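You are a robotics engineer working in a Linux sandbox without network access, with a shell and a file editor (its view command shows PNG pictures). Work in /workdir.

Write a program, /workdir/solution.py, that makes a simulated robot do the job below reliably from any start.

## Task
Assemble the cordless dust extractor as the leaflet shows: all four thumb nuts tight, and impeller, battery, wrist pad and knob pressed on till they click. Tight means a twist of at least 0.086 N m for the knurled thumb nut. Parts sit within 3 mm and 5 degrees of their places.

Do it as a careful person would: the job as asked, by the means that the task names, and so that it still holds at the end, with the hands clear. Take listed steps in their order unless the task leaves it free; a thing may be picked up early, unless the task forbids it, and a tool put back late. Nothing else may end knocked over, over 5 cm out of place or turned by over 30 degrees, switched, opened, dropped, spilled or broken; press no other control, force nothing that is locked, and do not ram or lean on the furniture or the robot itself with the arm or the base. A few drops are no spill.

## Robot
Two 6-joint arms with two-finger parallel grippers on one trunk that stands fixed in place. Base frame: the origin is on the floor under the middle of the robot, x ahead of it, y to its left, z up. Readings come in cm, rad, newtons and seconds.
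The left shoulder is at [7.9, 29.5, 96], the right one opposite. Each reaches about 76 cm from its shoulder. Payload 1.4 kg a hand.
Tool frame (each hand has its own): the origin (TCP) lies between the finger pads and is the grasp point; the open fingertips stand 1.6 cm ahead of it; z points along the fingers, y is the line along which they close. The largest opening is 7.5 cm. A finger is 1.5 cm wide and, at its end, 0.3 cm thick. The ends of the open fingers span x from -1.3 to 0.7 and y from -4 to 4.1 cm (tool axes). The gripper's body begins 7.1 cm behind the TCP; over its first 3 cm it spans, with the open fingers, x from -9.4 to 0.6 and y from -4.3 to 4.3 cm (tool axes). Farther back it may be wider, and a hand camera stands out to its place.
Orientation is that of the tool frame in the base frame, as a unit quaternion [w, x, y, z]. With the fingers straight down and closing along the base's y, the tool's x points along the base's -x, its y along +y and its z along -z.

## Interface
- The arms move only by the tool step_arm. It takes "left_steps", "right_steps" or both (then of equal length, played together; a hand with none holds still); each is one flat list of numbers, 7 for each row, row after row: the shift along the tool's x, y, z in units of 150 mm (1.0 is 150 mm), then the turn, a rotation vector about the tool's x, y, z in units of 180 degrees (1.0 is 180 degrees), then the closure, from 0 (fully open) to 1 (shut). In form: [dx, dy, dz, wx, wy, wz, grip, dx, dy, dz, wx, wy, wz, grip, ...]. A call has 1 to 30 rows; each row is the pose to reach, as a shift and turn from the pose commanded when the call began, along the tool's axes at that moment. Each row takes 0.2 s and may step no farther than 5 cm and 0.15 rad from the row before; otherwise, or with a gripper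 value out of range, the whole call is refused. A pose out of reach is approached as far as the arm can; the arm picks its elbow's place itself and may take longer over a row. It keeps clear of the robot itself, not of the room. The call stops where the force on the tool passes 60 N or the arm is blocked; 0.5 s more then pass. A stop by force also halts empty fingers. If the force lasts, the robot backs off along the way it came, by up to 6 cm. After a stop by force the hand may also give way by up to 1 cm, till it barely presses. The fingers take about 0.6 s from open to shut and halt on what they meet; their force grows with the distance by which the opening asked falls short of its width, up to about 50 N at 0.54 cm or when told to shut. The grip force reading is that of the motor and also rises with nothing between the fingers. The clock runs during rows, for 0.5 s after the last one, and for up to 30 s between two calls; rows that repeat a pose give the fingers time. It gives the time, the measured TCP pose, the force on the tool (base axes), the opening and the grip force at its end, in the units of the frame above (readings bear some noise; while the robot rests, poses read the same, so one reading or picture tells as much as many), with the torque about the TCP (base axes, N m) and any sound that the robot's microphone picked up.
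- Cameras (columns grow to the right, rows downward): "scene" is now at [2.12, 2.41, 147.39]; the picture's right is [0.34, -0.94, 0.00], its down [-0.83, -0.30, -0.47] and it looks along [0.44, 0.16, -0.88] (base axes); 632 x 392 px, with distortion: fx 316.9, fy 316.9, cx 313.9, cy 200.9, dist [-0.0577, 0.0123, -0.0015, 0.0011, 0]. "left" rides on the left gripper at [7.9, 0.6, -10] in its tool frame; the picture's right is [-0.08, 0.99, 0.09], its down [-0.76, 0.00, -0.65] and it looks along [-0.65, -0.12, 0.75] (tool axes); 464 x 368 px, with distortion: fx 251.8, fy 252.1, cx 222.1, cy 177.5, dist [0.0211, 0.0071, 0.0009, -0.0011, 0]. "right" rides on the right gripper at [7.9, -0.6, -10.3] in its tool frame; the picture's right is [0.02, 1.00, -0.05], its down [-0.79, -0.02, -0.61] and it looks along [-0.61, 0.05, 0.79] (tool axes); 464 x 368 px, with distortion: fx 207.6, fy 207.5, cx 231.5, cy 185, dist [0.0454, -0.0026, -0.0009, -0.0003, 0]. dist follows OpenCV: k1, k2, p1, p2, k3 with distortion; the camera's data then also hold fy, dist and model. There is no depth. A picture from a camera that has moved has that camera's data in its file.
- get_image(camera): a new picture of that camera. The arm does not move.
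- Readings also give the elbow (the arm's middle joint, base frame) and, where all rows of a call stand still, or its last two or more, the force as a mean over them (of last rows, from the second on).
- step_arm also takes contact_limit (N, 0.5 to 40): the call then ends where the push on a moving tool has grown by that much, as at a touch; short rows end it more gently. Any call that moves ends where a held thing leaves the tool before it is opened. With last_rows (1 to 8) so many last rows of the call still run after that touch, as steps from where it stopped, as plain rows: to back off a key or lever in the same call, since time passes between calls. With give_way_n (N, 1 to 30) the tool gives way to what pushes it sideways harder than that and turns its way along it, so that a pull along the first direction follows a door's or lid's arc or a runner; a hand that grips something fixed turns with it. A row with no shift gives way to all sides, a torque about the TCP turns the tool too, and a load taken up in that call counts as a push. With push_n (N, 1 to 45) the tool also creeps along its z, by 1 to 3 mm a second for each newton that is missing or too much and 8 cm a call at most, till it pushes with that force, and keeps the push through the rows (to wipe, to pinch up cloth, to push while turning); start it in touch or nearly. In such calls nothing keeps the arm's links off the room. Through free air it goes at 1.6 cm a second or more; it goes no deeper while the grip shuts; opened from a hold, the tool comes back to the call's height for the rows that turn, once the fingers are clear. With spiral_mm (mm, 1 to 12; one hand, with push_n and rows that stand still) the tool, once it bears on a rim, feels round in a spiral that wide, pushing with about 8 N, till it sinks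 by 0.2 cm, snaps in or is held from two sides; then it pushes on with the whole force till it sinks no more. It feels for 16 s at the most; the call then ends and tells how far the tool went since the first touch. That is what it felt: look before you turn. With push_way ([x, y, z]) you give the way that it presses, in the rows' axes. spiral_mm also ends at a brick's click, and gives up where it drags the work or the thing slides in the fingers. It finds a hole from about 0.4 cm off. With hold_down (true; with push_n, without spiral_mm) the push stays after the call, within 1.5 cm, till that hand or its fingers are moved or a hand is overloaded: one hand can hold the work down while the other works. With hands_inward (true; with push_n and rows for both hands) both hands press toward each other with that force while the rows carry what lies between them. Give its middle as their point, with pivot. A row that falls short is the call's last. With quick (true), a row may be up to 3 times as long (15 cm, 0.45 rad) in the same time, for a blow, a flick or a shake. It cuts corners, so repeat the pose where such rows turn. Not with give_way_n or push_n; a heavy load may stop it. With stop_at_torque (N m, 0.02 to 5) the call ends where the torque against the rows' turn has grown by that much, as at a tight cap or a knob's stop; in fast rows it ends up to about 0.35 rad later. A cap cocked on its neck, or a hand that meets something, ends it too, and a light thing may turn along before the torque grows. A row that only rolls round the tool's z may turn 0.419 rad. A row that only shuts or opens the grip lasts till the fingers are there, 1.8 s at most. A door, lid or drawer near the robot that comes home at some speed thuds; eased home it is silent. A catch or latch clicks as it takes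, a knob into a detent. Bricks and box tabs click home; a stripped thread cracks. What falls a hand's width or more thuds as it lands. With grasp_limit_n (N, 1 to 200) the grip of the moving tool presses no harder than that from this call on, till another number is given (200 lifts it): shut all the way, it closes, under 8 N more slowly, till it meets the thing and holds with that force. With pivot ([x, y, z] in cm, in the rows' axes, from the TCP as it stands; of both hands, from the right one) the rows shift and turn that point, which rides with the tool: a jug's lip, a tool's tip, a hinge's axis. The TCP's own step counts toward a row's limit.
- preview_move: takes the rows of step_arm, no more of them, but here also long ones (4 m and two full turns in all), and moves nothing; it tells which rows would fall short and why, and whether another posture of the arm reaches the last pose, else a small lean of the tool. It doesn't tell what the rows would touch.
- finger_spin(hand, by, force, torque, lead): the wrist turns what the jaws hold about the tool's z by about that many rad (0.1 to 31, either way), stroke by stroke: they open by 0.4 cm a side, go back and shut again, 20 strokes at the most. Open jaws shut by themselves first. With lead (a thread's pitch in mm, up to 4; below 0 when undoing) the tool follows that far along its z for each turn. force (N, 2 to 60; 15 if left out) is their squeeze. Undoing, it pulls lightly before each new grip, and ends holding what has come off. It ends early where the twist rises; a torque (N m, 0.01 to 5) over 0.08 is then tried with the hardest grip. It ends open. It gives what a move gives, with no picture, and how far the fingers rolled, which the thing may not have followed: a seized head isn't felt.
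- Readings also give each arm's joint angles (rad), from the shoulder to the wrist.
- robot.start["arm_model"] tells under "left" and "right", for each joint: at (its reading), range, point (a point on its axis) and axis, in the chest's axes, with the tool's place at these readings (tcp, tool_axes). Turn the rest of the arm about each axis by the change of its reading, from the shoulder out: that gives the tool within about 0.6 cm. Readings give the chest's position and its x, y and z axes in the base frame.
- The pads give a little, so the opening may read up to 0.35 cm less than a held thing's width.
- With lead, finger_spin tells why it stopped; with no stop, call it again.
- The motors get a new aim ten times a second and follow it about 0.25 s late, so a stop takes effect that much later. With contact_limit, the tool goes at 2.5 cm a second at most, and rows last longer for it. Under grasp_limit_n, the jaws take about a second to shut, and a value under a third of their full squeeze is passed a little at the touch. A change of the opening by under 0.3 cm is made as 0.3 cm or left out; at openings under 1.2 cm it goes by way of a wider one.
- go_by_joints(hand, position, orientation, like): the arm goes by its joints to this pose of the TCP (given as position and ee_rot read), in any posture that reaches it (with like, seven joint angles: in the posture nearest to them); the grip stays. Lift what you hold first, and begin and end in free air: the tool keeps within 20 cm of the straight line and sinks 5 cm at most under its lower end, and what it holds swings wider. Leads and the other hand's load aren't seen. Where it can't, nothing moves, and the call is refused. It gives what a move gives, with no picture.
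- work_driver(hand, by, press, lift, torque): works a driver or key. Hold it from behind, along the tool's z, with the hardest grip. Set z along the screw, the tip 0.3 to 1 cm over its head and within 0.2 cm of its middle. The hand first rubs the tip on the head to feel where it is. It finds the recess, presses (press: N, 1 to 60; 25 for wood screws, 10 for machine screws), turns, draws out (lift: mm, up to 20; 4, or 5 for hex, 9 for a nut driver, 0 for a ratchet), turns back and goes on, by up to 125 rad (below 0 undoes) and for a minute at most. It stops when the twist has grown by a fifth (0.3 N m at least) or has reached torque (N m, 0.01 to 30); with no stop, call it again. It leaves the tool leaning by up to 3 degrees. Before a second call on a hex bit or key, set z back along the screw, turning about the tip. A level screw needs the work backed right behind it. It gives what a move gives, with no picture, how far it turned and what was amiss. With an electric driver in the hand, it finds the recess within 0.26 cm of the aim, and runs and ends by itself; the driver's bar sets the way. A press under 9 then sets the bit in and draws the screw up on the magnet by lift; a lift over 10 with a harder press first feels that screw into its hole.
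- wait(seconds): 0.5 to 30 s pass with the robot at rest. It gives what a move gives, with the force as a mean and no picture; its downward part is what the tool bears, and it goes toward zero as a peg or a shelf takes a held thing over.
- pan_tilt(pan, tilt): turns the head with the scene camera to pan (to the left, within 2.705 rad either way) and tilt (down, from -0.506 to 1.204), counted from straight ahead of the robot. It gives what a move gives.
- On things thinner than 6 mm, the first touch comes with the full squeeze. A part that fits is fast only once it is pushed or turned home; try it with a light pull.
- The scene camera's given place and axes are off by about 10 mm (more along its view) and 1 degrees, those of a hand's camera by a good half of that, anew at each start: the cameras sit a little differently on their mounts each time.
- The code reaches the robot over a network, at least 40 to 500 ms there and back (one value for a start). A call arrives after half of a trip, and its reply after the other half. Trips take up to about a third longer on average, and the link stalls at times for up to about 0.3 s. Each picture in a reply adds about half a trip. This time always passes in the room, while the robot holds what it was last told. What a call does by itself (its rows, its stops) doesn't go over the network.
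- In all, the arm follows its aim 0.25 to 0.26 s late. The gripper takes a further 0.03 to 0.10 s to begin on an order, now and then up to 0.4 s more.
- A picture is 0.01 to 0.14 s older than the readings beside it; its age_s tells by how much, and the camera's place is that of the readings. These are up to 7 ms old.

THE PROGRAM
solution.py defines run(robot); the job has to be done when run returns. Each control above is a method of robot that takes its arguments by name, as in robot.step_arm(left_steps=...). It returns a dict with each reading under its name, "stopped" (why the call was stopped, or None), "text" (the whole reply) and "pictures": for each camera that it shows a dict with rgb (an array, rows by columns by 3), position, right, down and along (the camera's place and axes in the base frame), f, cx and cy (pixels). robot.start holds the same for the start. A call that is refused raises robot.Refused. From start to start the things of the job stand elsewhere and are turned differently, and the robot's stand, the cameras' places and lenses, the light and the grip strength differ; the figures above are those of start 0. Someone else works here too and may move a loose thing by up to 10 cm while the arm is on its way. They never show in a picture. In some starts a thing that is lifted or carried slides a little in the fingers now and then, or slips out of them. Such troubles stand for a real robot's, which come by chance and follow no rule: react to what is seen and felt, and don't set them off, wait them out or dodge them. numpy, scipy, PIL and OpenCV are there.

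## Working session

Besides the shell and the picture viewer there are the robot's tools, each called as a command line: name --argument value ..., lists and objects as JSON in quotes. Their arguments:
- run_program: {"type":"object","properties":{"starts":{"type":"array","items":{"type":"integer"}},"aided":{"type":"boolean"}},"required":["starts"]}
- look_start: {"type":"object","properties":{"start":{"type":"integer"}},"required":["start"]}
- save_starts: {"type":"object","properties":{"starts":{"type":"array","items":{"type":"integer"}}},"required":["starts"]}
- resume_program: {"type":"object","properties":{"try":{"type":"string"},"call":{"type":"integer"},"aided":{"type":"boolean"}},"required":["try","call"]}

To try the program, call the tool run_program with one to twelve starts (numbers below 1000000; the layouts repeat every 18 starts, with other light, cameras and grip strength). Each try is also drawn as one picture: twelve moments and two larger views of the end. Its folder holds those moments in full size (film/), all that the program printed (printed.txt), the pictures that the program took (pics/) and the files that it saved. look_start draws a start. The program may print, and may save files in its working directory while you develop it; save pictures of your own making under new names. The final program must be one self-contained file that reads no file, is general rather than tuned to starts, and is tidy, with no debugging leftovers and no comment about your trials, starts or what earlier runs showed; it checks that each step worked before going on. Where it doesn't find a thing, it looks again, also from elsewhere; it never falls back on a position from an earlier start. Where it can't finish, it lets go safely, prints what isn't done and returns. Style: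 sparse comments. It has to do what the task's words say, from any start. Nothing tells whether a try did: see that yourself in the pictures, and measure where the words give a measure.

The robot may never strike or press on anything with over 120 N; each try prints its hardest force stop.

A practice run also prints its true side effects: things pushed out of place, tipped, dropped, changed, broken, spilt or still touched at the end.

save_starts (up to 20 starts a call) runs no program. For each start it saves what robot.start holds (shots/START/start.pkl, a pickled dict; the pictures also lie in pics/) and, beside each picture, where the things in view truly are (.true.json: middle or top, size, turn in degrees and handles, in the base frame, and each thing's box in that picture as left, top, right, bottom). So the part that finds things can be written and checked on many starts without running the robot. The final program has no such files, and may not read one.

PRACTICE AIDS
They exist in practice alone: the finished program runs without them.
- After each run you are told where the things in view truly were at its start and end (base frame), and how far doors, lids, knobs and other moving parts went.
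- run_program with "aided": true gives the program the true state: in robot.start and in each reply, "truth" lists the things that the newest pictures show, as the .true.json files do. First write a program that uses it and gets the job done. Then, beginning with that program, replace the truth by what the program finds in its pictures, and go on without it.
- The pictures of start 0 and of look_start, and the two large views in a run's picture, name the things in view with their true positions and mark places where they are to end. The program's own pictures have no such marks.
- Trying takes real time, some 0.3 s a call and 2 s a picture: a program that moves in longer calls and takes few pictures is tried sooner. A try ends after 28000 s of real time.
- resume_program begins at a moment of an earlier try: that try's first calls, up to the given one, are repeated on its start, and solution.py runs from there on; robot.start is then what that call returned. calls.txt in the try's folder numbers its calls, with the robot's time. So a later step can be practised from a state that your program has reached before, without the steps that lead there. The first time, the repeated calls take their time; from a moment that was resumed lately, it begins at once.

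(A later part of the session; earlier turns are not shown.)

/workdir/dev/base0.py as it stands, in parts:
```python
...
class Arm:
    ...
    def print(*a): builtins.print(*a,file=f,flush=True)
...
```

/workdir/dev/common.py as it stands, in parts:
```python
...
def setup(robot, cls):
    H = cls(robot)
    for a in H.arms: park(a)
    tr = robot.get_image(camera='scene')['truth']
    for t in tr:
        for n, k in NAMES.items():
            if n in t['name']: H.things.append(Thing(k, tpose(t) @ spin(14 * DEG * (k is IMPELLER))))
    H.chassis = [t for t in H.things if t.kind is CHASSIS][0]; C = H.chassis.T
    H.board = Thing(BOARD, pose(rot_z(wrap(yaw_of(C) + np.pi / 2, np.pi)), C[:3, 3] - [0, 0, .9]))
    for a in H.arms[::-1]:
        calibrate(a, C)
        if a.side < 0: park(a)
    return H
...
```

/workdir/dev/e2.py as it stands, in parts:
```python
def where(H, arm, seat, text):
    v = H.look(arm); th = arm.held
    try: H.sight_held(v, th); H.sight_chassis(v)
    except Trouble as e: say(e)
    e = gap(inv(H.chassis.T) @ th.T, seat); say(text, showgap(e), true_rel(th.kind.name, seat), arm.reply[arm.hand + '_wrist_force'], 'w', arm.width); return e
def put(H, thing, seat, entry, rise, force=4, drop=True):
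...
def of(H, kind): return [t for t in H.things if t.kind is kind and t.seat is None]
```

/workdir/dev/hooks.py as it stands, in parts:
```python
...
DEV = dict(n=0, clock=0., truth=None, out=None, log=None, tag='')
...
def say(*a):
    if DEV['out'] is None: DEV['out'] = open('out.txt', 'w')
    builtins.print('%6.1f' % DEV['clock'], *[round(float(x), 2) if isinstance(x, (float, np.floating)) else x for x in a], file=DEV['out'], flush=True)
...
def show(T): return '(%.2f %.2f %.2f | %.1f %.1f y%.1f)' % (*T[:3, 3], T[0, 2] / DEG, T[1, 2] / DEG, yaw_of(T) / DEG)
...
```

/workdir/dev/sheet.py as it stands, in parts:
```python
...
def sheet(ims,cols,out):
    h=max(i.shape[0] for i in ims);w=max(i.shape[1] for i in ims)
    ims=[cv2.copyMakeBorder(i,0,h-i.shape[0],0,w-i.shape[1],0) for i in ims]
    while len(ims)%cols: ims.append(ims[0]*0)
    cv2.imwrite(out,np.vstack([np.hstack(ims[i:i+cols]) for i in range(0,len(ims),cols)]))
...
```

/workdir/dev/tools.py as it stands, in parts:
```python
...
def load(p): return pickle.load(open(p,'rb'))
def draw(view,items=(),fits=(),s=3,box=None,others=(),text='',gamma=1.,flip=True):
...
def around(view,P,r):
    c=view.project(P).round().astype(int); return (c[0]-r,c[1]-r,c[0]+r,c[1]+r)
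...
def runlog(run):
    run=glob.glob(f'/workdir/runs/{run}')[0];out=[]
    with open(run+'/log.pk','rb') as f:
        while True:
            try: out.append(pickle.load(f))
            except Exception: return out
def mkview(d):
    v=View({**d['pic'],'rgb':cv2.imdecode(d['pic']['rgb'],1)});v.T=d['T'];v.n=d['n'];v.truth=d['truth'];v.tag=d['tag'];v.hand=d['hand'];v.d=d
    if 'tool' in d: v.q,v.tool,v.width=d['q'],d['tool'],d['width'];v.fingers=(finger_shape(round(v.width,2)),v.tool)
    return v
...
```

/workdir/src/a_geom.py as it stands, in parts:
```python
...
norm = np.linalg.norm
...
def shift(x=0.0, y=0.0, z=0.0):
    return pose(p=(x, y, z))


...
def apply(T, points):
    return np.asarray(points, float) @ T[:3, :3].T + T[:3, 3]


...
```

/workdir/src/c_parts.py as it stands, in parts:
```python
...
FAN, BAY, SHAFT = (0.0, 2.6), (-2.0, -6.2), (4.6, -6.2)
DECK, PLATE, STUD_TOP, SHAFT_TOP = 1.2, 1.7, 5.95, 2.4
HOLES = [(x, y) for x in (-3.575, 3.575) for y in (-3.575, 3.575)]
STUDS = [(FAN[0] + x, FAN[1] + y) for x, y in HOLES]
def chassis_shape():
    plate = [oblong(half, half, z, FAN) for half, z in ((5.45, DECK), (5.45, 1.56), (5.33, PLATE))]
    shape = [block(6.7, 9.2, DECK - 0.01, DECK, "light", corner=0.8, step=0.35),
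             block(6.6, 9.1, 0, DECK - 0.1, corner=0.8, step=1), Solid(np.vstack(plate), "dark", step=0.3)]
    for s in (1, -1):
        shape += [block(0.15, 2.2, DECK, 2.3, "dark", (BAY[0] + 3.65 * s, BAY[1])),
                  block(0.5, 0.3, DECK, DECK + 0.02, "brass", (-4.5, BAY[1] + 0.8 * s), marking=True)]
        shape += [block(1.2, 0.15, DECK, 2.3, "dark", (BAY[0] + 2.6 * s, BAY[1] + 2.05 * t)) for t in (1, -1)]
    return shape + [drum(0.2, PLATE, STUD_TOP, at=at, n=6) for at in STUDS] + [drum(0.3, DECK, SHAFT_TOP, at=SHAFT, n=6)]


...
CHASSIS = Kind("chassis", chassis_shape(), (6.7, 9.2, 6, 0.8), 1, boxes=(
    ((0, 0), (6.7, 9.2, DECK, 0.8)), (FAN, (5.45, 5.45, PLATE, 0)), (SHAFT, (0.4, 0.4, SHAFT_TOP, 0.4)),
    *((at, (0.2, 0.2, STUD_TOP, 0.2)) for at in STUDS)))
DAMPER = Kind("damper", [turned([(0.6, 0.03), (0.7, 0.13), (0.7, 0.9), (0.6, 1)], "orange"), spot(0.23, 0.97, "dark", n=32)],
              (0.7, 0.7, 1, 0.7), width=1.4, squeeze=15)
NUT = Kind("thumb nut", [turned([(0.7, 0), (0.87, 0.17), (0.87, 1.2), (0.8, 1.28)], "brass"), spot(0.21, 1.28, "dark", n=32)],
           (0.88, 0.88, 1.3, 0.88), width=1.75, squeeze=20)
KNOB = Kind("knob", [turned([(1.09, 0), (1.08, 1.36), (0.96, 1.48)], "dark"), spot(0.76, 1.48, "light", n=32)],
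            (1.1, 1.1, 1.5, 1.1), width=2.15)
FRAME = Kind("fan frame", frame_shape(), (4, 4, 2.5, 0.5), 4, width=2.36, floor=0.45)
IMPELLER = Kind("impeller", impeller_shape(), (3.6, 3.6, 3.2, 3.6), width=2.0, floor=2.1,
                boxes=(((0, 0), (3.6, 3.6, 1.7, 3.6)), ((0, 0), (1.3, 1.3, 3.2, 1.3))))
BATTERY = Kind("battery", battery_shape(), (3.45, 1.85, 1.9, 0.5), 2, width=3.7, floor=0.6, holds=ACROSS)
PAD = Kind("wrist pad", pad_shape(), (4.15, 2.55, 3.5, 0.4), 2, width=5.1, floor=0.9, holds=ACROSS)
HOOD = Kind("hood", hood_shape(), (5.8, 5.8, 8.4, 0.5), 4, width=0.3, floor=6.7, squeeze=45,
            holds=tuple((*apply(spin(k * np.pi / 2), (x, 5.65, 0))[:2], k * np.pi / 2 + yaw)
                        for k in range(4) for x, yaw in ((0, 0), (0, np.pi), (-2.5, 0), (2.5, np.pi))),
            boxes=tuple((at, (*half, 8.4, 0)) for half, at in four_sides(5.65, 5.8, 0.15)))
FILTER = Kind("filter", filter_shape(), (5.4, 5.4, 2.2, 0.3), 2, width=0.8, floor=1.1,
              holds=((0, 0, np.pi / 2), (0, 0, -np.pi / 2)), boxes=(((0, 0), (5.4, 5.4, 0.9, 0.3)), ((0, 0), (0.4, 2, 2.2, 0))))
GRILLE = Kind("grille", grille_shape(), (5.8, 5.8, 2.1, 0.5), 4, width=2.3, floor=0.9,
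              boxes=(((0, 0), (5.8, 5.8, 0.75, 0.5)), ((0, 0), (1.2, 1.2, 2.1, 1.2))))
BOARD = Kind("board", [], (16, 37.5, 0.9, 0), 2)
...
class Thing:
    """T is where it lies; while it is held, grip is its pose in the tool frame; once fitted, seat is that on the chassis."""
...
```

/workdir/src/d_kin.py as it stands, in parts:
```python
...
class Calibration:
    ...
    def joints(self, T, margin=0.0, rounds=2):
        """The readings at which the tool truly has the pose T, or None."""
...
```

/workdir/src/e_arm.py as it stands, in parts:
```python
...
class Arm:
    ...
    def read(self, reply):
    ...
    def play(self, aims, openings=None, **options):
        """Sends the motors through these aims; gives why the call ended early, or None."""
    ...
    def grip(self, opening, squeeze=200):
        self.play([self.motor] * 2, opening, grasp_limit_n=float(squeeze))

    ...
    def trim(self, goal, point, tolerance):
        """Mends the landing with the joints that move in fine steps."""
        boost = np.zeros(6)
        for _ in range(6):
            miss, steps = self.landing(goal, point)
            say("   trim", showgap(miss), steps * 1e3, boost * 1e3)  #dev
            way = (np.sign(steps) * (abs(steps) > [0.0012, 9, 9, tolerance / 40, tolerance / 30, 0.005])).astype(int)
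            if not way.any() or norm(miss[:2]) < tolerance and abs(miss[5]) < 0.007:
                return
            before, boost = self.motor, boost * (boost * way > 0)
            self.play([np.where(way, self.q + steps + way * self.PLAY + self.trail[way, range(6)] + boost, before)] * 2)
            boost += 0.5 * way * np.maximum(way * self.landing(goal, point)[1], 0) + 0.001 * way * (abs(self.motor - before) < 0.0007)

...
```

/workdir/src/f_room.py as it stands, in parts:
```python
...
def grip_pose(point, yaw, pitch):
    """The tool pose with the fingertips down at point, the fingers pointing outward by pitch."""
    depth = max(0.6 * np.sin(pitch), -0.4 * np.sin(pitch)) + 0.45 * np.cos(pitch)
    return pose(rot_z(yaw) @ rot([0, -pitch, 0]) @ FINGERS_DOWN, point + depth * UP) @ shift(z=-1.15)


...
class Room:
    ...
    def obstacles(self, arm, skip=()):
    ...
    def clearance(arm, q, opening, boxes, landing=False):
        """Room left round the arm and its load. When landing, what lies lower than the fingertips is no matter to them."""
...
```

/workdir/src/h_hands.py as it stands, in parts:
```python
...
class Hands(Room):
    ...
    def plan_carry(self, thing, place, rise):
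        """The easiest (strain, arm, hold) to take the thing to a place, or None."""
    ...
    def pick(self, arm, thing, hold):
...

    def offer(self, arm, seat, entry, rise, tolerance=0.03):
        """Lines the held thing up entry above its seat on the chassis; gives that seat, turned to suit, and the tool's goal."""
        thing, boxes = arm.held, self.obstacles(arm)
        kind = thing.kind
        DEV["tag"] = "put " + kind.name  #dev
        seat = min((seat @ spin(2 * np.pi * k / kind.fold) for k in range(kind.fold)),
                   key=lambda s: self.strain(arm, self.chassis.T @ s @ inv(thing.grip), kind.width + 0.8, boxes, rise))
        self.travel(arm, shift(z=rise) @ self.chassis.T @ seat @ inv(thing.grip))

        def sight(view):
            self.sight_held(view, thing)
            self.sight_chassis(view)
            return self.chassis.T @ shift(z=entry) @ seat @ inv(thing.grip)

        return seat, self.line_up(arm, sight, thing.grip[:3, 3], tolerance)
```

```bash
cd /workdir && tail -n +21 runs/011_start11/out.txt | head -75 | cut -c1-170
```

```text
  50.4 plan 0.93 2.45
  50.4 PICK damper left (32.20 27.80 75.80 | 0.0 0.0 y2.0) pitch 10.0
  50.4 travel left (32.00 27.79 79.98 | 9.9 0.3 y2.0) short 0.0 ends 6.41 1.88
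  54.3   loose 12 damper (np.float64(0.96), 69, '[-1.7 0.1 -1.4 mm | -0.0 -0.0 -0.0]')
  54.3   line_up [17.7 -1.4 -0.0 mm | -0.6 -6.4 0.2] height 2.78
  56.2    trim [0.5 0.0 0.0 mm | 0.0 0.0 -0.3] [ 0.19 14.48 -0.   -2.13 -0.37 -4.56] [0. 0. 0. 0. 0. 0.]
  56.2   loose 13 damper (np.float64(0.93), 71, '[0.1 -0.2 -0.1 mm | -0.0 -0.0 -0.0]')
  56.2   line_up [0.6 -0.2 0.0 mm | 0.0 -0.0 -0.3] height 0.36
  58.0   dipped [-1.1 0.2 -2.0 mm | -0.0 0.2 0.3]
  59.1   gripped 1.62 0.0 [0.0 0.3 -0.0 mm | 0.1 -0.0 0.0]
  60.5   held 14 damper 1.0 57 [-0.4 0.0 0.1 mm | 0.0 -0.0 -0.0]
  60.5 travel left (38.24 2.87 84.68 | 7.7 -6.0 y-37.8) short 0.0 ends 2.14 1.45
  64.9   held 15 damper 0.7 40 [-0.1 -0.1 0.0 mm | -0.0 -0.0 0.0]
  64.9   chassis 15 0.98 525 [0.2 -0.4 -0.0 mm | -0.0 -0.1 0.1]
  64.9   line_up [4.1 -2.4 0.0 mm | -0.9 -1.5 0.4] height 1.12
  66.3    trim [-0.5 1.5 0.0 mm | 0.3 -0.1 -0.2] [ 0.03 19.54  0.    5.24  3.44 -4.33] [0. 0. 0. 0. 0. 0.]
  67.4    trim [0.7 0.1 0.0 mm | -0.1 -0.4 -0.2] [ 0.08 19.61  0.   -1.94  2.23 -4.32] [0.   0.   0.   0.   1.12 0.  ]
  68.4    trim [0.1 0.7 0.0 mm | 0.1 -0.2 -0.2] [ 0.08 19.58  0.    1.38  2.21 -4.31] [0.   0.   0.   0.   2.22 0.  ]
  69.5    trim [-0.4 0.3 0.0 mm | -0.1 -0.1 -0.3] [ 0.2  19.75  0.    1.71 -0.7  -4.23] [0.   0.   0.   0.85 2.22 0.  ]
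  70.5    trim [2.0 -1.7 0.0 mm | -0.5 -0.6 -0.3] [  0.2   19.82   0.   -10.28  -0.62  -4.28] [0.   0.   0.   0.85 0.   0.  ]
  71.6    trim [-1.2 1.0 0.0 mm | 0.1 0.1 -0.3] [ 0.2  19.71  0.    5.88 -0.72 -4.21] [0. 0. 0. 0. 0. 0.]
  72.6   held 16 damper 0.7 40 [-0.0 0.0 -0.0 mm | -0.0 -0.0 0.0]
  72.6   chassis 16 0.99 532 [-0.1 0.2 0.3 mm | 0.0 -0.1 -0.2]
  72.6   line_up [0.5 -0.3 0.0 mm | -0.2 -0.3 -0.4] height 0.78
  72.6    trim [0.5 -0.3 0.0 mm | -0.2 -0.3 -0.4] [ 0.24 19.03  0.   -2.18 -0.8  -7.34] [0. 0. 0. 0. 0. 0.]
  73.9    trim [0.2 -0.6 0.0 mm | -0.3 -0.2 0.1] [ 0.16 19.02  0.   -2.05 -1.05  2.25] [ 0.    0.    0.   -1.02  0.    0.  ]
  75.0    trim [-1.6 2.0 0.0 mm | 0.4 0.1 0.2] [-0.   18.92  0.    9.62  2.98  2.24] [ 0.    0.    0.   -1.02  0.    0.  ]
  76.0    trim [0.3 0.0 0.0 mm | -0.1 -0.2 0.1] [ 0.04 19.02  0.   -0.7   1.74  2.23] [0.   0.   0.   0.   0.87 0.  ]
  76.0   held 17 damper 0.74 42 [0.0 -0.1 -0.0 mm | -0.0 -0.0 0.0]
  76.0   chassis 17 0.99 532 [0.3 -0.1 0.3 mm | -0.0 -0.1 0.1]
  76.0   line_up [0.6 -0.0 0.0 mm | -0.1 -0.3 0.3] height 0.78
  76.0    trim [0.6 -0.0 0.0 mm | -0.1 -0.3 0.3] [-0.17 19.06  0.   -1.71  2.39  4.49] [0. 0. 0. 0. 0. 0.]
  77.3    trim [-0.8 1.1 0.0 mm | 0.2 0.0 0.3] [-0.16 18.9   0.    5.26  2.37  4.52] [0.   0.   0.   0.   2.18 0.  ]
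  78.3    trim [0.0 0.1 0.0 mm | -0.1 -0.1 0.3] [-0.11 18.94  0.    0.18  1.03  4.54] [0.   0.   0.   0.09 2.7  0.  ]
  78.3   held 18 damper 0.72 41 [-0.0 0.0 -0.0 mm | -0.0 -0.0 0.0]
  78.3   chassis 18 0.99 535 [-0.0 0.1 0.3 mm | 0.0 -0.1 0.0]
  78.3   line_up [-0.0 0.1 0.0 mm | -0.1 -0.1 0.3] height 0.78
  80.2   held 19 damper 0.74 42 [0.1 -0.1 -0.0 mm | -0.0 -0.0 0.0]
  80.2   chassis 19 1.0 531 [0.0 -0.0 0.1 mm | 0.0 -0.1 -0.0]
  80.2 DIP [-0.8 -0.8 39.3 mm | -0.4 0.4 -0.3] ('(-3.77 -1.15 5.80 | 0.0 0.0 y45.0)', 1) [-0.8, 0.9, 0.9] w 1.3
  82.1   held 20 damper 0.66 39 [-0.3 0.1 0.0 mm | -0.0 -0.0 0.0]
  82.1   chassis 20 1.0 521 [-0.4 0.7 0.2 mm | 0.1 -0.1 0.0]
  82.1 IN [0.2 0.3 27.7 mm | -0.1 0.1 0.3] ('(-3.66 -1.06 4.70 | 0.0 0.0 y45.0)', 0) [0.9, 0.3, 1.9] w 1.35
  84.6   held 21 damper 0.52 30 [0.2 -0.2 -0.0 mm | 0.0 -0.0 -0.0]
  84.6   chassis 21 1.0 500 [-0.1 -0.1 0.2 mm | 0.0 -0.1 0.1]
  84.6 DOWN [0.6 -0.1 -0.6 mm | -0.1 -0.0 -0.3] ('(-3.56 -1.07 1.90 | 0.0 0.0 y45.0)', 0) [1.3, -1.4, 6.7] w 1.35
  87.5 END ('(-3.66 -1.06 1.90 | 0.0 0.0 y45.0)', 0)
  87.5 plan 0.99 2.49
  87.5 PICK damper left (27.50 21.80 75.80 | 0.0 0.0 y65.0) pitch 10.0
  87.5 travel left (27.39 21.96 79.98 | 5.7 -8.1 y-55.0) short 0.0 ends 1.44 1.7
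  92.5   loose 23 damper (np.float64(1.0), 74, '[-0.9 1.0 -1.5 mm | -0.0 -0.0 0.0]')
  92.5   line_up [21.5 -8.7 0.0 mm | -2.7 -6.9 -0.1] height 2.49
  94.1    trim [0.3 0.3 0.0 mm | 0.1 0.0 0.0] [-0.28 24.3  -0.   -0.71  1.55  0.08] [0. 0. 0. 0. 0. 0.]
  94.1   loose 24 damper (np.float64(0.96), 73, '[-0.0 0.3 0.4 mm | -0.0 -0.0 -0.0]')
  94.1   line_up [-0.1 0.7 0.0 mm | 0.1 0.1 0.0] height 0.47
  96.0   dipped [-0.7 -0.4 -1.6 mm | 0.0 0.2 -0.0]
  97.0   gripped 1.65 0.1 [0.0 -0.0 -0.0 mm | -0.0 -0.0 -0.0]
  98.5   held 25 damper 0.96 53 [-0.3 0.0 0.0 mm | 0.0 -0.0 -0.0]
  98.5 travel left (45.43 3.69 84.71 | 7.8 -6.1 y-38.7) short 0.0 ends 2.42 1.41
 102.8   held 26 damper 0.73 40 [-0.1 -0.1 0.0 mm | -0.0 -0.0 0.0]
 102.8   chassis 26 1.0 420 [-0.1 0.1 -0.4 mm | 0.1 -0.0 -0.2]
 102.8   line_up [3.0 -3.5 0.0 mm | -0.8 -1.3 -0.6] height 1.38
 104.3    trim [-2.1 -0.2 0.0 mm | 0.1 0.2 -0.1] [ 1.95 20.59  0.    6.31 -2.41  0.1 ] [0. 0. 0. 0. 0. 0.]
 105.4    trim [1.2 -1.8 0.0 mm | -0.2 -0.6 -0.1] [ 1.68 21.51  0.   -7.72 -0.06  0.01] [ 1.84  0.    0.    0.   -0.03  0.  ]
 106.4    trim [0.6 -0.2 0.0 mm | -0.1 -0.4 0.0] [ 0.35 21.48  0.   -2.45  1.72  0.36] [ 2.02  0.    0.   -1.22  0.    0.  ]
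 107.5    trim [-0.2 -0.3 0.0 mm | -0.1 -0.2 -0.0] [ 0.44 21.49  0.   -0.16 -0.59  0.43] [ 0.   0.   0.  -1.3  0.   0. ]
 107.5   held 27 damper 0.73 40 [0.0 0.1 -0.0 mm | -0.0 -0.0 0.0]
 107.5   chassis 27 1.0 383 [-0.1 0.5 -0.4 mm | 0.2 0.1 0.1]
 107.5   line_up [-0.2 0.1 0.0 mm | -0.1 -0.0 0.1] height 1.0
 109.4   held 28 damper 0.8 44 [0.0 -0.1 -0.0 mm | -0.0 -0.0 0.0]
 109.4   chassis 28 1.0 398 [-0.2 0.0 -0.5 mm | 0.2 0.1 0.0]
 109.4 DIP [-0.3 -0.5 40.4 mm | -0.2 0.3 -0.1] ('(-3.68 6.09 5.90 | 0.0 0.0 y163.0)', 1) [-2.0, 1.8, 0.7] w 1.25
 111.2   held 29 damper 0.82 46 [-0.4 -0.5 0.1 mm | -0.0 -0.0 0.0]
 111.2   chassis 29 1.0 371 [-0.0 -0.0 -0.5 mm | 0.1 0.1 -0.1]
 111.2 IN [0.4 -0.6 29.9 mm | -0.3 0.3 0.1] ('(-3.68 6.09 4.90 | 0.0 0.0 y161.0)', 1) [0.0, 0.5, 3.2] w 1.25
```

```bash
cd /workdir && grep -E "DIP|IN |WIGG|DOWN|END|PRESS|!!|gripped|dipped|held.*(frame|imp)" runs/011_start11/out.txt | tail -n +13 | cut -c1-170; cat >> dev/tools.py <<'E'
def film(run,ns,out='v/a.png',cols=3,r=None,size=480,gamma=.75,at=(0,0,1.4)):
    L=runlog(run);ims=[]
    for n in ns:
        v=[mkview(d) for d in L if d['kind']=='view' and d['n']==n][0]
        F=[type('F',(),d) for d in L if d['kind']=='fit' and d['n']==n]
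        if r and hasattr(v,'tool'): ims.append(draw(v,fits=F,s=size/2/r,box=around(v,apply(v.tool,at),r),text=f'{n} {v.tag}',gamma=gamma))
        else: ims.append(draw(v,fits=F,s=size/v.size[0],text=f'{n} {v.tag}',gamma=gamma,flip=hasattr(v,'tool')))
    sheet(ims,cols,'/workdir/'+out)
E
cat > dev/film <<'E'
#!/usr/bin/env python3
import sys
exec(open('/workdir/dev/tools.py').read())
eval(f"film('{sys.argv[1]}',{','.join(sys.argv[2:])})")
E
chmod +x dev/film; dev/film 011_start11 '[13,14,15,19,20,21]' r=60 size=400
```

```text
 126.0   dipped [-2.5 1.5 -3.5 mm | 0.5 0.4 -0.1]
 127.0   gripped 1.57 0.1 [-0.1 0.0 -0.0 mm | 0.0 0.0 0.0]
 157.0 DIP [-0.2 -0.8 40.8 mm | -0.3 0.6 -0.1] ('(3.48 -1.10 6.00 | 0.0 0.0 y-61.0)', 1) [-0.3, 1.4, 1.2] w 1.3
 158.9 IN [0.9 -0.4 30.0 mm | 0.1 -0.0 0.2] ('(3.59 -1.01 4.90 | 0.0 0.0 y-60.0)', 2) [4.6, -4.8, -0.4] w 1.35
 161.6 DOWN [0.8 -0.1 -0.5 mm | -0.0 -0.3 0.0] ('(3.61 -0.95 1.90 | 0.0 0.0 y-60.0)', 3) [-1.0, -0.5, 3.7] w 1.35
 164.6 END ('(3.61 -0.95 1.90 | 0.0 0.0 y-60.0)', 0)
 173.9   dipped [0.1 0.6 -1.5 mm | 0.2 0.3 -0.1]
 174.9   gripped 1.68 0.1 [-0.1 0.0 -0.0 mm | 0.0 0.0 0.0]
 192.5 DIP [0.1 0.1 42.9 mm | 0.1 -0.0 0.2] ('(3.47 6.12 6.20 | 0.0 0.0 y-164.0)', 0) [0.3, 1.4, 1.3] w 1.25
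 194.6 IN [-1.1 -1.3 39.4 mm | -0.2 0.2 -0.5] ('(3.36 6.04 5.80 | 0.0 0.0 y-158.0)', 4) [2.9, -3.5, 9.9] w 1.18
 197.5 DOWN [1.8 0.9 -0.3 mm | 0.0 0.0 0.0] ('(3.58 6.06 1.90 | 0.0 0.0 y-158.0)', 4) [1.7, -1.3, 8.3] w 1.23
 200.7 END ('(3.59 6.16 1.90 | 0.0 0.0 y-158.0)', 0)
 209.8   dipped [0.1 0.0 0.9 mm | -0.1 0.1 -0.0]
 210.9   gripped 2.35 26.8 [0.0 -0.0 -0.0 mm | -0.0 -0.0 -0.0]
 212.4   held 56 fan frame 0.94 276 [0.2 0.1 0.3 mm | 0.0 0.0 -0.0]
 216.1   held 57 fan frame 0.89 260 [-0.0 -0.0 0.1 mm | -0.0 -0.1 0.0]
 222.7   held 58 fan frame 0.9 263 [0.0 -0.0 -0.0 mm | 0.0 0.0 0.0]
 229.4   held 59 fan frame 0.91 267 [-0.0 0.0 0.0 mm | 0.0 0.0 -0.0]
 231.7   held 60 fan frame 0.9 264 [0.0 -0.0 0.0 mm | -0.0 -0.0 -0.0]
 233.7   held 61 fan frame 0.82 240 [0.1 -0.0 -0.1 mm | 0.1 0.0 0.0]
 233.7 DIP [-1.7 -1.3 26.2 mm | -0.6 0.8 -0.0] ('(-0.05 2.53 5.20 | 0.0 0.0 y0.0)', 1) [-1.9, 1.5, 1.1] w 2.35
 235.3   held 62 fan frame 0.76 223 [-0.1 0.0 0.0 mm | -0.1 -0.3 0.0]
 235.3 IN [-1.4 -1.4 15.0 mm | -0.1 0.3 -0.3] ('(-0.05 2.53 4.20 | 0.0 0.0 y-1.0)', 0) [7.0, -5.7, 0.8] w 2.35
 237.4   held 63 fan frame 0.66 195 [-0.1 -0.0 -0.2 mm | 0.2 -0.8 0.0]
 237.4 DOWN [-1.1 -1.5 1.7 mm | -0.0 -0.1 0.0] ('(0.05 2.52 2.90 | 0.0 0.0 y0.0)', 0) [0.4, -0.6, 5.9] w 2.35
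 240.3 END ('(0.05 2.52 2.90 | 0.0 0.0 y0.0)', 0)
 261.5   dipped [-1.7 1.3 -3.2 mm | 1.1 0.8 0.1]
 262.6   gripped 2.08 26.7 [0.0 0.0 0.0 mm | 0.0 0.0 0.0]
 264.1   held 68 impeller 0.86 116 [0.1 0.2 -0.0 mm | 0.1 -0.4 -0.0]
 268.9   held 69 impeller 0.9 121 [0.1 0.0 0.1 mm | -0.1 -0.2 0.2]
 270.7   held 70 impeller 0.9 121 [0.0 0.1 -0.1 mm | -0.0 0.1 -0.1]
 275.1   held 71 impeller 0.91 122 [-0.0 -0.0 -0.0 mm | 0.0 0.0 -0.0]
 277.0   held 72 impeller 0.9 121 [0.1 -0.1 -0.3 mm | 0.0 0.1 -0.1]
 277.0 DIP [-0.6 -1.5 16.1 mm | -0.4 0.2 0.1] ('(-0.05 2.53 4.60 | 0.0 0.0 y-15.0)', 1) [-1.9, 1.5, 1.5] w 2.05
 278.8   held 73 impeller 0.77 102 [-0.7 -0.3 0.5 mm | 0.2 0.5 -0.1]
 278.8 IN [-0.7 -0.8 4.0 mm | -1.0 0.1 0.2] ('(-0.05 2.53 3.50 | 0.0 0.0 y-15.0)', 1) [-0.8, -0.8, 2.1] w 2.05
 280.4   !! left None {'heard': 'snap'}
 280.4   held 74 impeller 0.64 84 [-0.6 -0.2 0.5 mm | 0.1 -0.0 -0.2]
 280.4 DOWN [-0.2 -0.2 1.9 mm | -0.5 -0.1 0.3] ('(-0.05 2.53 3.40 | 0.0 0.0 y-15.0)', 0) [6.9, -4.9, 3.4] w 2.05
 281.9   held 75 impeller 0.6 79 [-0.3 -0.2 0.4 mm | 0.1 0.2 -0.0]
 281.9 PRESS8 [0.0 0.2 1.4 mm | -0.6 -0.3 0.3] ('(-0.05 2.53 3.40 | 0.0 0.0 y-15.0)', 0) [5.8, -4.1, 9.2] w 2.05
 283.4   held 76 impeller 0.64 84 [-0.3 -0.1 0.4 mm | 0.1 0.1 0.1]
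 283.4 PRESS16 [0.2 0.7 1.0 mm | -0.6 -0.4 0.1] ('(-0.05 2.53 3.40 | 0.0 0.0 y-15.0)', 0) [4.0, -2.1, 16.4] w 2.05
 284.9   held 77 impeller 0.61 79 [-1.1 -0.2 -0.3 mm | 0.2 0.1 0.3]
 284.9 PRESS24 [0.5 1.8 -0.1 mm | -0.6 -0.5 -0.2] ('(-0.05 2.53 3.40 | 0.0 0.0 y-15.0)', 0) [1.7, -1.5, 22.3] w 2.05
 286.4   held 78 impeller 0.62 80 [0.2 0.0 -0.2 mm | 0.1 0.1 0.0]
 286.4 PRESS32 [0.6 1.7 -0.3 mm | -1.0 -0.2 -0.1] ('(-0.05 2.53 3.40 | 0.0 0.0 y-15.0)', 0) [1.2, -0.9, 28.6] w 2.05
 290.9 END ('(-0.05 2.53 3.40 | 0.0 0.0 y-15.0)', 0)
```

View /workdir/v/a.png

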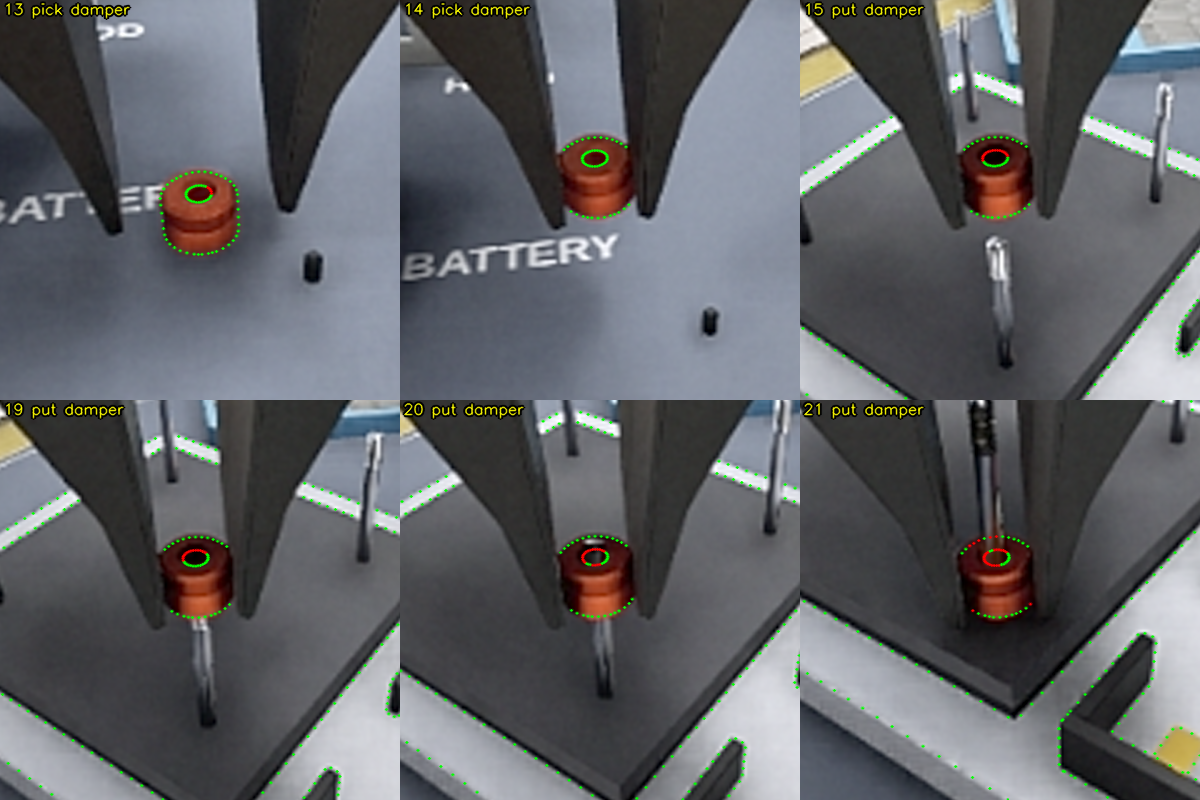

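```bash
cd /workdir && python3 - <<'E'
def sub(p,*pairs):
    s=open(p).read()
    for a,b in pairs:
        assert a in s,a
        s=s.replace(a,b)
    open(p,'w').write(s)
import inspect
open('/workdir/dev/sub.py','w').write('''def sub(p,*pairs):
    import glob
    p=glob.glob('/workdir/'+p+'*')[0];s=open(p).read()
    for a,b in pairs:
        assert a in s,a
        s=s.replace(a,b)
    open(p,'w').write(s)
''')
sub('src/c_parts.py',("1.2, 1.7, 5.95, 2.4","1.4, 1.9, 5.95, 2.6"),("(5.45, 1.56)","(5.45, 1.76)"),("DECK, 2.3,","DECK, 2.5,"))
sub('src/e_arm.py',('''        self.play([self.motor] * 2, opening, grasp_limit_n=float(squeeze))''','''        self.play([self.motor] * (3 if opening else 7), opening, grasp_limit_n=float(squeeze))'''),
('''            self.play([np.where(way, self.q + steps + way * self.PLAY + self.trail[way, range(6)] + boost, before)] * 2)''',
'''            aim = np.where(way, self.q + steps + way * self.PLAY + self.trail[way, range(6)] + boost, before)
            self.play([aim - way * short for short in (0.006, 0.002, 0)])'''))
sub('src/h_hands.py',('tolerance=0.03','tolerance=0.045'))
sub('dev/common.py',("    H = cls(robot)\n","    robot = Counted(robot); H = cls(robot)\n"))
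E
cat >> dev/hooks.py <<'E'
class Counted:
    def __init__(s, robot, n=0): s.robot, s.n, s.start, s.Refused = robot, n, robot.start, robot.Refused
    def __getattr__(s, k):
        def f(**kw): s.n += 1; return getattr(s.robot, k)(**kw)
        return f
def checkpoint(H, name):
    plain = lambda o, *no: {k: v for k, v in vars(o).items() if k not in no}
    d = dict(n=H.robot.n, views=DEV['n'], board=H.board.T, things=[(t.kind.name, plain(t, 'kind')) for t in H.things], rest={k: v for k, v in vars(H).items() if isinstance(v, (np.ndarray, float, int, str))},
             arms=[(plain(a, 'robot', 'cal', 'held', 'reply'), plain(a.cal), H.things.index(a.held) if a.held else None) for a in H.arms])
    pickle.dump(d, open(f'cp_{name}.pkl', 'wb')); say('CHECKPOINT', name, 'call', H.robot.n)
def restore(robot, cls, path):
    d = pickle.load(open('/workdir/runs/' + path + '.pkl', 'rb')); H = cls(Counted(robot, d['n'])); DEV['n'] = d['views']; vars(H).update(d['rest'])
    kinds = {k.name: k for k in globals().values() if isinstance(k, Kind)}
    H.things = [Thing(kinds[n], v['T']) for n, v in d['things']]
    for t, (n, v) in zip(H.things, d['things']): vars(t).update(v)
    H.board = Thing(BOARD, d['board']); H.chassis = [t for t in H.things if t.kind is CHASSIS][0]
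    for a, (u, c, h) in zip(H.arms, d['arms']): vars(a).update(u); vars(a.cal).update(c); a.held = None if h is None else H.things[h]
    return H
E
cat > dev/e3.py <<'E'
def run(robot):
    H = setup(robot, Hands); checkpoint(H, 'cal')
    if H.chassis.T[1, 3] < 0:
        for th, at in zip(of(H, DAMPER), STUDS): put(H, th, shift(*at, PLATE), STUD_TOP - PLATE, 5.5)
        put(H, of(H, FRAME)[0], shift(*FAN, 2.9), STUD_TOP - 2.9, 4.5)
        put(H, of(H, IMPELLER)[0], shift(*FAN, 3.4), 1.5, 3.5, 16); checkpoint(H, 'fan')
        th = of(H, NUT)[0]; seat = shift(*STUDS[0], 5.4)
        _, arm, hold = H.plan_carry(th, H.chassis.T @ seat, 2); H.pick(arm, th, hold); checkpoint(H, 'nut')
    else:
        put(H, of(H, BATTERY)[0], shift(*BAY, DECK), 1.1, 2.5, 32)
        put(H, of(H, PAD)[0], shift(*BAY, DECK), 1.4, 3.3, 32)
        put(H, of(H, KNOB)[0], shift(*SHAFT, 1.8), .8, 2.2, 32); checkpoint(H, 'knob')
        put(H, of(H, HOOD)[0], shift(*FAN, DECK), .5, 6.5)
        put(H, of(H, FILTER)[0], shift(*FAN, 7.2), 2.6, 4)
        put(H, of(H, GRILLE)[0], shift(*FAN, 9.3), .5, 2)
E
dev/build.sh dev/common.py dev/e2.py dev/e3.py
```

```text
1217 solution.py
```

run_program --starts '[11,9]' --aided true

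```text
start 11: the program ran to its end; ended at 290 s after 216 calls; force stops 0; side effects: extractor nut0 is still touched; picture: runs/012_start11/film.png
truly, at the start (base frame, cm): extractor chassis middle [40.1, -0.9, 78.8], turned -83.0 degrees; rubber damper middle [32.2, 27.8, 76.3], turned 2.0 degrees; rubber damper middle [27.5, 21.8, 76.3], turned 65.0 degrees; rubber damper middle [35.2, 12.4, 76.3], turned -125.0 degrees; rubber damper middle [34.7, 18.5, 76.3], turned 135.0 degrees; fan frame middle [49.9, 16.3, 77.0], turned -72.0 degrees; extractor hood middle [47.9, 35.6, 80.0], turned -5.0 degrees; pleated filter middle [50.4, -15.6, 76.9], turned 52.0 degrees; top grille middle [47.3, -30.9, 76.8], turned -85.0 degrees; fan impeller middle [26.7, 0.7, 77.4], turned -160.0 degrees; knurled thumb nut middle [36.1, -16.3, 76.4], turned -64.0 degrees; knurled thumb nut middle [26.7, -8.6, 76.4], turned -27.0 degrees; knurled thumb nut middle [37.2, -19.7, 76.4], turned -66.0 degrees; knurled thumb nut middle [24.8, -36.1, 75.5], turned -35.0 degrees; battery pack middle [33.0, 35.4, 76.7], turned -24.0 degrees; wrist pad middle [35.3, -31.7, 77.5], turned 102.0 degrees
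truly, at the end (base frame, cm): extractor chassis middle [40.0, -0.8, 78.8], turned -82.0 degrees; fan frame middle [42.6, -0.5, 79.9], turned -83.0 degrees; extractor hood middle [47.9, 35.6, 80.0], turned -5.0 degrees; pleated filter middle [50.4, -15.6, 76.9], turned 52.0 degrees; top grille middle [47.3, -30.9, 76.8], turned -85.0 degrees; knurled thumb nut middle [35.9, -16.0, 78.7], turned -64.0 degrees; knurled thumb nut middle [26.8, -8.6, 76.4], turned -27.0 degrees; knurled thumb nut middle [37.2, -19.8, 76.4], turned -66.0 degrees; knurled thumb nut middle [24.8, -36.1, 75.5], turned -35.0 degrees; battery pack middle [33.0, 35.4, 76.7], turned -24.0 degrees; wrist pad middle [35.3, -31.7, 77.5], turned 102.0 degrees; speed knob middle [27.5, -15.6, 76.5], turned 27.0 degrees; extractor lesson board middle [40.7, -0.5, 75.6], turned -89.0 degrees; leaflet middle [68.1, 0.0, 88.1], turned -89.0 degrees; pink t-shirt middle [68.5, -41.8, 79.2], its own corners (two of the hem, then the upper outer ends) [[59.1, -42.7, 75.2], [69.5, -39.9, 75.0], [60.6, -54.8, 76.1], [61.5, -35.9, 75.0]], the middle of its top edge [79.5, -44.8, 75.3], 12% lying open

start 9: the program crashed; ended at 127 s after 80 calls; force stops 0; side effects: none; picture: runs/012_start9/film.png
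truly, at the start (base frame, cm): extractor chassis middle [39.8, 0.8, 78.0], turned -94.0 degrees; rubber damper middle [29.7, 40.1, 75.6], turned 137.0 degrees; rubber damper middle [32.4, 29.0, 75.6], turned -86.0 degrees; rubber damper middle [26.5, -5.2, 75.6], turned -4.0 degrees; rubber damper middle [28.1, 18.0, 75.6], turned -101.0 degrees; fan frame middle [47.3, 18.0, 76.3], turned 81.0 degrees; extractor hood middle [48.2, 33.3, 79.3], turned -165.0 degrees; pleated filter middle [43.3, -15.2, 76.2], turned -143.0 degrees; top grille middle [43.7, -31.7, 76.1], turned 92.0 degrees; fan impeller middle [36.3, 13.5, 76.6], turned 148.0 degrees; knurled thumb nut middle [22.4, 5.3, 75.0], turned 90.0 degrees; knurled thumb nut middle [23.7, -34.8, 75.7], turned -64.0 degrees; knurled thumb nut middle [30.6, -19.1, 75.7], turned 55.0 degrees; battery pack middle [22.5, 37.4, 75.1], turned 59.0 degrees; wrist pad middle [30.4, -26.3, 76.8], turned -7.0 degrees; speed knob middle [33.3, -11.4, 75.8], turned -69.0 degrees
truly, at the end (base frame, cm): extractor chassis middle [39.8, 0.8, 78.0], turned -94.0 degrees; rubber damper middle [29.7, 40.1, 75.6], turned 137.0 degrees; rubber damper middle [26.5, -5.1, 75.6], turned -4.0 degrees; rubber damper middle [28.1, 18.0, 75.6], turned -101.0 degrees; extractor hood middle [48.2, 33.3, 79.3], turned -165.0 degrees; pleated filter middle [43.3, -15.2, 76.2], turned -143.0 degrees; top grille middle [43.7, -31.7, 76.1], turned 92.0 degrees; fan impeller middle [36.3, 13.5, 76.6], turned 148.0 degrees; knurled thumb nut middle [22.4, 5.3, 75.0], turned 90.0 degrees; knurled thumb nut middle [23.7, -34.8, 75.7], turned -64.0 degrees; knurled thumb nut middle [30.6, -19.1, 75.7], turned 55.0 degrees; battery pack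 middle [33.7, 3.2, 77.4], turned -95.0 degrees; wrist pad middle [30.4, -26.3, 76.8], turned -7.0 degrees; speed knob middle [33.3, -11.4, 75.8], turned -69.0 degrees; extractor lesson board middle [38.1, 1.5, 74.9], turned -94.0 degrees; leaflet middle [65.2, -2.8, 87.4], turned -95.0 degrees
Traceback (most recent call last):
  File "solution.py", line 1213, in run
    put(H, of(H, PAD)[0], shift(*BAY, DECK), 1.4, 3.3, 32)
    ~~~^^^^^^^^^^^^^^^^^^^^^^^^^^^^^^^^^^^^^^^^^^^^^^^^^^^
  File "solution.py", line 1182, in put
    _, arm, hold = plan
    ^^^^^^^^^^^^
TypeError: cannot unpack non-iterable NoneType object
```

```bash
cd /workdir && grep -E "CHECK|END|!!" runs/012_start11/out.txt | cut -c1-170;  grep -E "PICK|plan|DIP|IN |WIGG|DOWN|END|PRESS|!!|gripped|dipped" runs/012_start9/out.txt | cut -c1-170
```

```text
  50.4 CHECKPOINT cal call 28
  78.9 END ('(-3.66 -1.06 1.90 | 0.0 0.0 y45.0)', 0)
 116.1 END ('(-3.68 6.09 1.90 | 0.0 0.0 y161.0)', 0)
 150.8 END ('(3.61 -0.95 1.90 | 0.0 0.0 y-60.0)', 0)
 186.4 END ('(3.59 6.16 1.90 | 0.0 0.0 y-155.0)', 0)
 227.9 END ('(-0.05 2.53 2.90 | 0.0 0.0 y0.0)', 0)
 276.5 END ('(0.09 2.81 4.10 | 0.0 0.0 y-60.0)', 9)
 276.5 CHECKPOINT fan call 208
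 289.5 CHECKPOINT nut call 216
  54.6 plan 0.08 3.93
  54.6 PICK battery left (22.50 37.40 74.20 | 0.0 0.0 y59.0) pitch 10.0
  69.8   dipped [-0.4 -0.5 0.2 mm | 0.1 -0.2 -0.2]
  71.9   gripped 3.66 29.8 [0.0 0.0 0.0 mm | 0.0 0.0 0.0]
 106.7 DIP [-1.3 0.2 11.8 mm | 0.4 0.2 -0.1] ('(-2.07 -6.26 2.30 | 0.0 0.0 y-1.0)', 1) [-2.7, 2.7, 3.3] w 3.66
 109.1 IN [-1.2 0.1 10.9 mm | 0.3 0.1 -0.1] ('(-2.07 -6.26 2.20 | 0.0 0.0 y-1.0)', 1) [-0.6, -0.8, 7.1] w 3.66
 115.2 WIGGLE [-1.2 0.1 10.1 mm | 0.3 -0.0 -0.2] ('(-2.07 -6.26 2.10 | 0.0 0.0 y-1.0)', 1) [0.3, -0.5, 7.8] w 3.66
 117.0 PRESS8 [-1.1 0.1 7.0 mm | 0.3 -0.3 -0.1] ('(-2.07 -6.26 1.80 | 0.0 0.0 y-1.0)', 1) [0.1, 0.5, 14.6] w 3.66
 118.7 PRESS16 [-1.0 0.0 6.2 mm | 0.0 -0.3 -0.2] ('(-2.07 -6.26 1.70 | 0.0 0.0 y-1.0)', 1) [-1.2, -1.3, 21.2] w 3.66
 120.5   !! left None {'heard': 'snap'}
 120.5 PRESS24 [-0.5 0.2 1.1 mm | -0.1 0.1 -0.5] ('(-1.97 -6.25 1.40 | 0.0 0.0 y-1.0)', 0) [-0.2, -2.0, 28.4] w 3.66
 122.2 PRESS32 [0.0 0.9 -4.2 mm | -0.9 0.8 -0.6] ('(-1.97 -6.25 1.40 | 0.0 0.0 y-1.0)', 0) [1.0, -0.8, 34.4] w 3.66
 126.9 END ('(-1.97 -6.25 1.40 | 0.0 0.0 y-1.0)', 0)
 126.9 plan 0.06 None
```

```bash
cd /workdir && cat >> dev/tools.py <<'E'
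class Fake:
    Refused=Exception
    def __init__(s,n=0): s.start=load(f'/workdir/shots/{n}/start.pkl')
def say(*a): print(*[round(float(x),2) if isinstance(x,(float,np.floating)) else x for x in a])
def keep(*a,**k): pass
E
python3 - <<'E'
exec(open('/workdir/dev/tools.py').read())
H=restore(Fake(9),Hands,'012_start9/cp_cal');th=[t for t in H.things if t.kind is PAD][0];arm=H.arms[1]
for T in (th.T,H.chassis.T@shift(*BAY,DECK)):
  b=H.obstacles(arm,[th])
  for yaw in (0,np.pi):
    q=arm.cal.joints(T@grip_pose(np.array([0,0,.9]),yaw,.17));print(q,q is not None and H.clearance(arm,q,6.5,b,True))
print([(t.kind.name,show(t.T)) for t in H.things if norm(t.T[:3,3]-th.T[:3,3])<9])
E
sed -n '/PICK impeller/,/END/p' runs/012_start11/out.txt | grep -v trim | cut -c1-160 | tail -32; dev/film 012_start11 '[61,63,64,65,66,68]' r=100 size=420
```

```text
[0.15 0.26 2.43 0.29 1.62 0.23] 0.48603715061441344
None False
None False
[ 0.9   0.78  1.47  0.74  1.47 -0.63] -10.48177856720734
[('thumb nut', '(30.60 -19.10 75.10 | 0.0 0.0 y55.0)'), ('wrist pad', '(30.40 -26.30 75.10 | 0.0 0.0 y-7.0)')]
 233.1   line_up [7.2 -7.0 0.0 mm | -3.7 -2.7 -0.5] height 2.5
 234.8   loose 62 impeller (np.float64(0.92), 142, '[0.1 -0.1 0.3 mm | -0.3 0.1 0.2]')
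 234.8   line_up [0.5 0.0 0.0 mm | -0.3 0.1 0.2] height 0.64
 236.7   dipped [-0.5 -0.0 -1.2 mm | 0.4 -0.0 -0.2]
 238.7   gripped 2.05 28.9 [0.0 -0.0 0.0 mm | -0.0 -0.0 -0.0]
 240.2   held 63 impeller 0.86 116 [-0.6 0.4 0.0 mm | -0.2 -0.7 0.2]
 240.2 travel left (42.40 -0.35 86.33 | 7.0 -5.4 y-37.1) short 0.0 ends 1.6 1.5
 244.0   held 64 impeller 0.86 118 [0.0 0.1 -0.3 mm | -0.5 -0.4 -0.5]
 244.0   chassis 64 0.99 286 [-0.1 0.7 0.9 mm | 0.1 -0.0 0.0]
 244.0   line_up [3.9 -2.1 0.0 mm | -1.9 -1.3 -0.6] height 2.69
 252.4   held 65 impeller 0.88 119 [0.3 0.1 -0.4 mm | 0.3 -0.1 0.1]
 252.4   chassis 65 0.95 288 [0.0 -1.2 0.3 mm | 0.1 0.0 0.0]
 252.4   line_up [0.6 -1.4 -0.0 mm | 0.6 -0.1 -0.1] height 0.84
 258.9   held 66 impeller 0.85 116 [0.1 0.0 -0.2 mm | -0.2 0.0 -0.2]
 258.9   chassis 66 0.93 278 [0.4 0.5 0.3 mm | 0.1 0.0 0.1]
 258.9   line_up [0.0 0.1 -0.0 mm | 0.2 0.5 -0.1] height 0.85
 260.8   held 67 impeller 0.86 117 [-0.0 -0.1 -0.1 mm | 0.1 -0.0 -0.0]
 260.8   chassis 67 0.92 282 [-0.2 0.2 -0.1 mm | 0.1 0.0 0.0]
 260.8 DIP [1.4 1.0 20.5 mm | 0.9 -0.8 0.1] ('(0.29 2.79 5.20 | 0.0 0.0 y-60.0)', 0) [-2.4, 2.2, 4.0] w 2.05
 263.1   held 68 impeller 0.47 65 [-2.7 -0.7 -0.1 mm | -0.1 -0.7 0.2]
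 263.1   chassis 68 0.95 300 [0.3 -0.6 -0.6 mm | 0.1 -0.1 -0.1]
 263.1 IN [1.0 0.7 15.7 mm | 0.6 -0.9 -0.0] ('(0.18 2.70 4.10 | 0.0 0.0 y-61.0)', 11) [-2.3, 0.9, 7.6] w 2.08
 269.0   held 69 impeller 0.47 64 [-0.0 -0.1 -0.3 mm | 0.1 -0.7 -0.4]
 269.0   chassis 69 0.97 307 [-0.1 0.1 -0.8 mm | 0.1 -0.0 0.0]
 269.0 WIGGLE [1.3 0.9 15.8 mm | 0.8 -1.6 0.3] ('(0.19 2.80 4.10 | 0.0 0.0 y-61.0)', 11) [-1.2, 1.1, 8.1] w 2.08
 270.5   held 70 impeller 0.53 70 [-0.2 0.0 -0.2 mm | 0.2 -0.7 -0.4]
 270.5   chassis 70 0.97 309 [-0.8 0.7 -1.5 mm | 0.1 0.0 0.0]
 270.5 PRESS8 [1.5 1.0 16.0 mm | 1.0 -2.1 0.7] ('(0.19 2.80 4.10 | 0.0 0.0 y-61.0)', 11) [-1.2, 1.5, 14.8] w 2.08
 272.0   held 71 impeller 0.47 61 [-1.7 -0.0 -0.6 mm | -0.8 -1.0 0.6]
 272.0   chassis 71 0.95 304 [-0.4 0.6 -2.8 mm | 0.2 0.0 -0.0]
 272.0 PRESS16 [2.9 2.1 12.9 mm | 2.0 -1.9 0.3] ('(0.19 2.80 4.10 | 0.0 0.0 y-61.0)', 11) [-4.6, 3.8, 22.4] w 2.08
 276.5 END ('(0.09 2.81 4.10 | 0.0 0.0 y-60.0)', 9)
```

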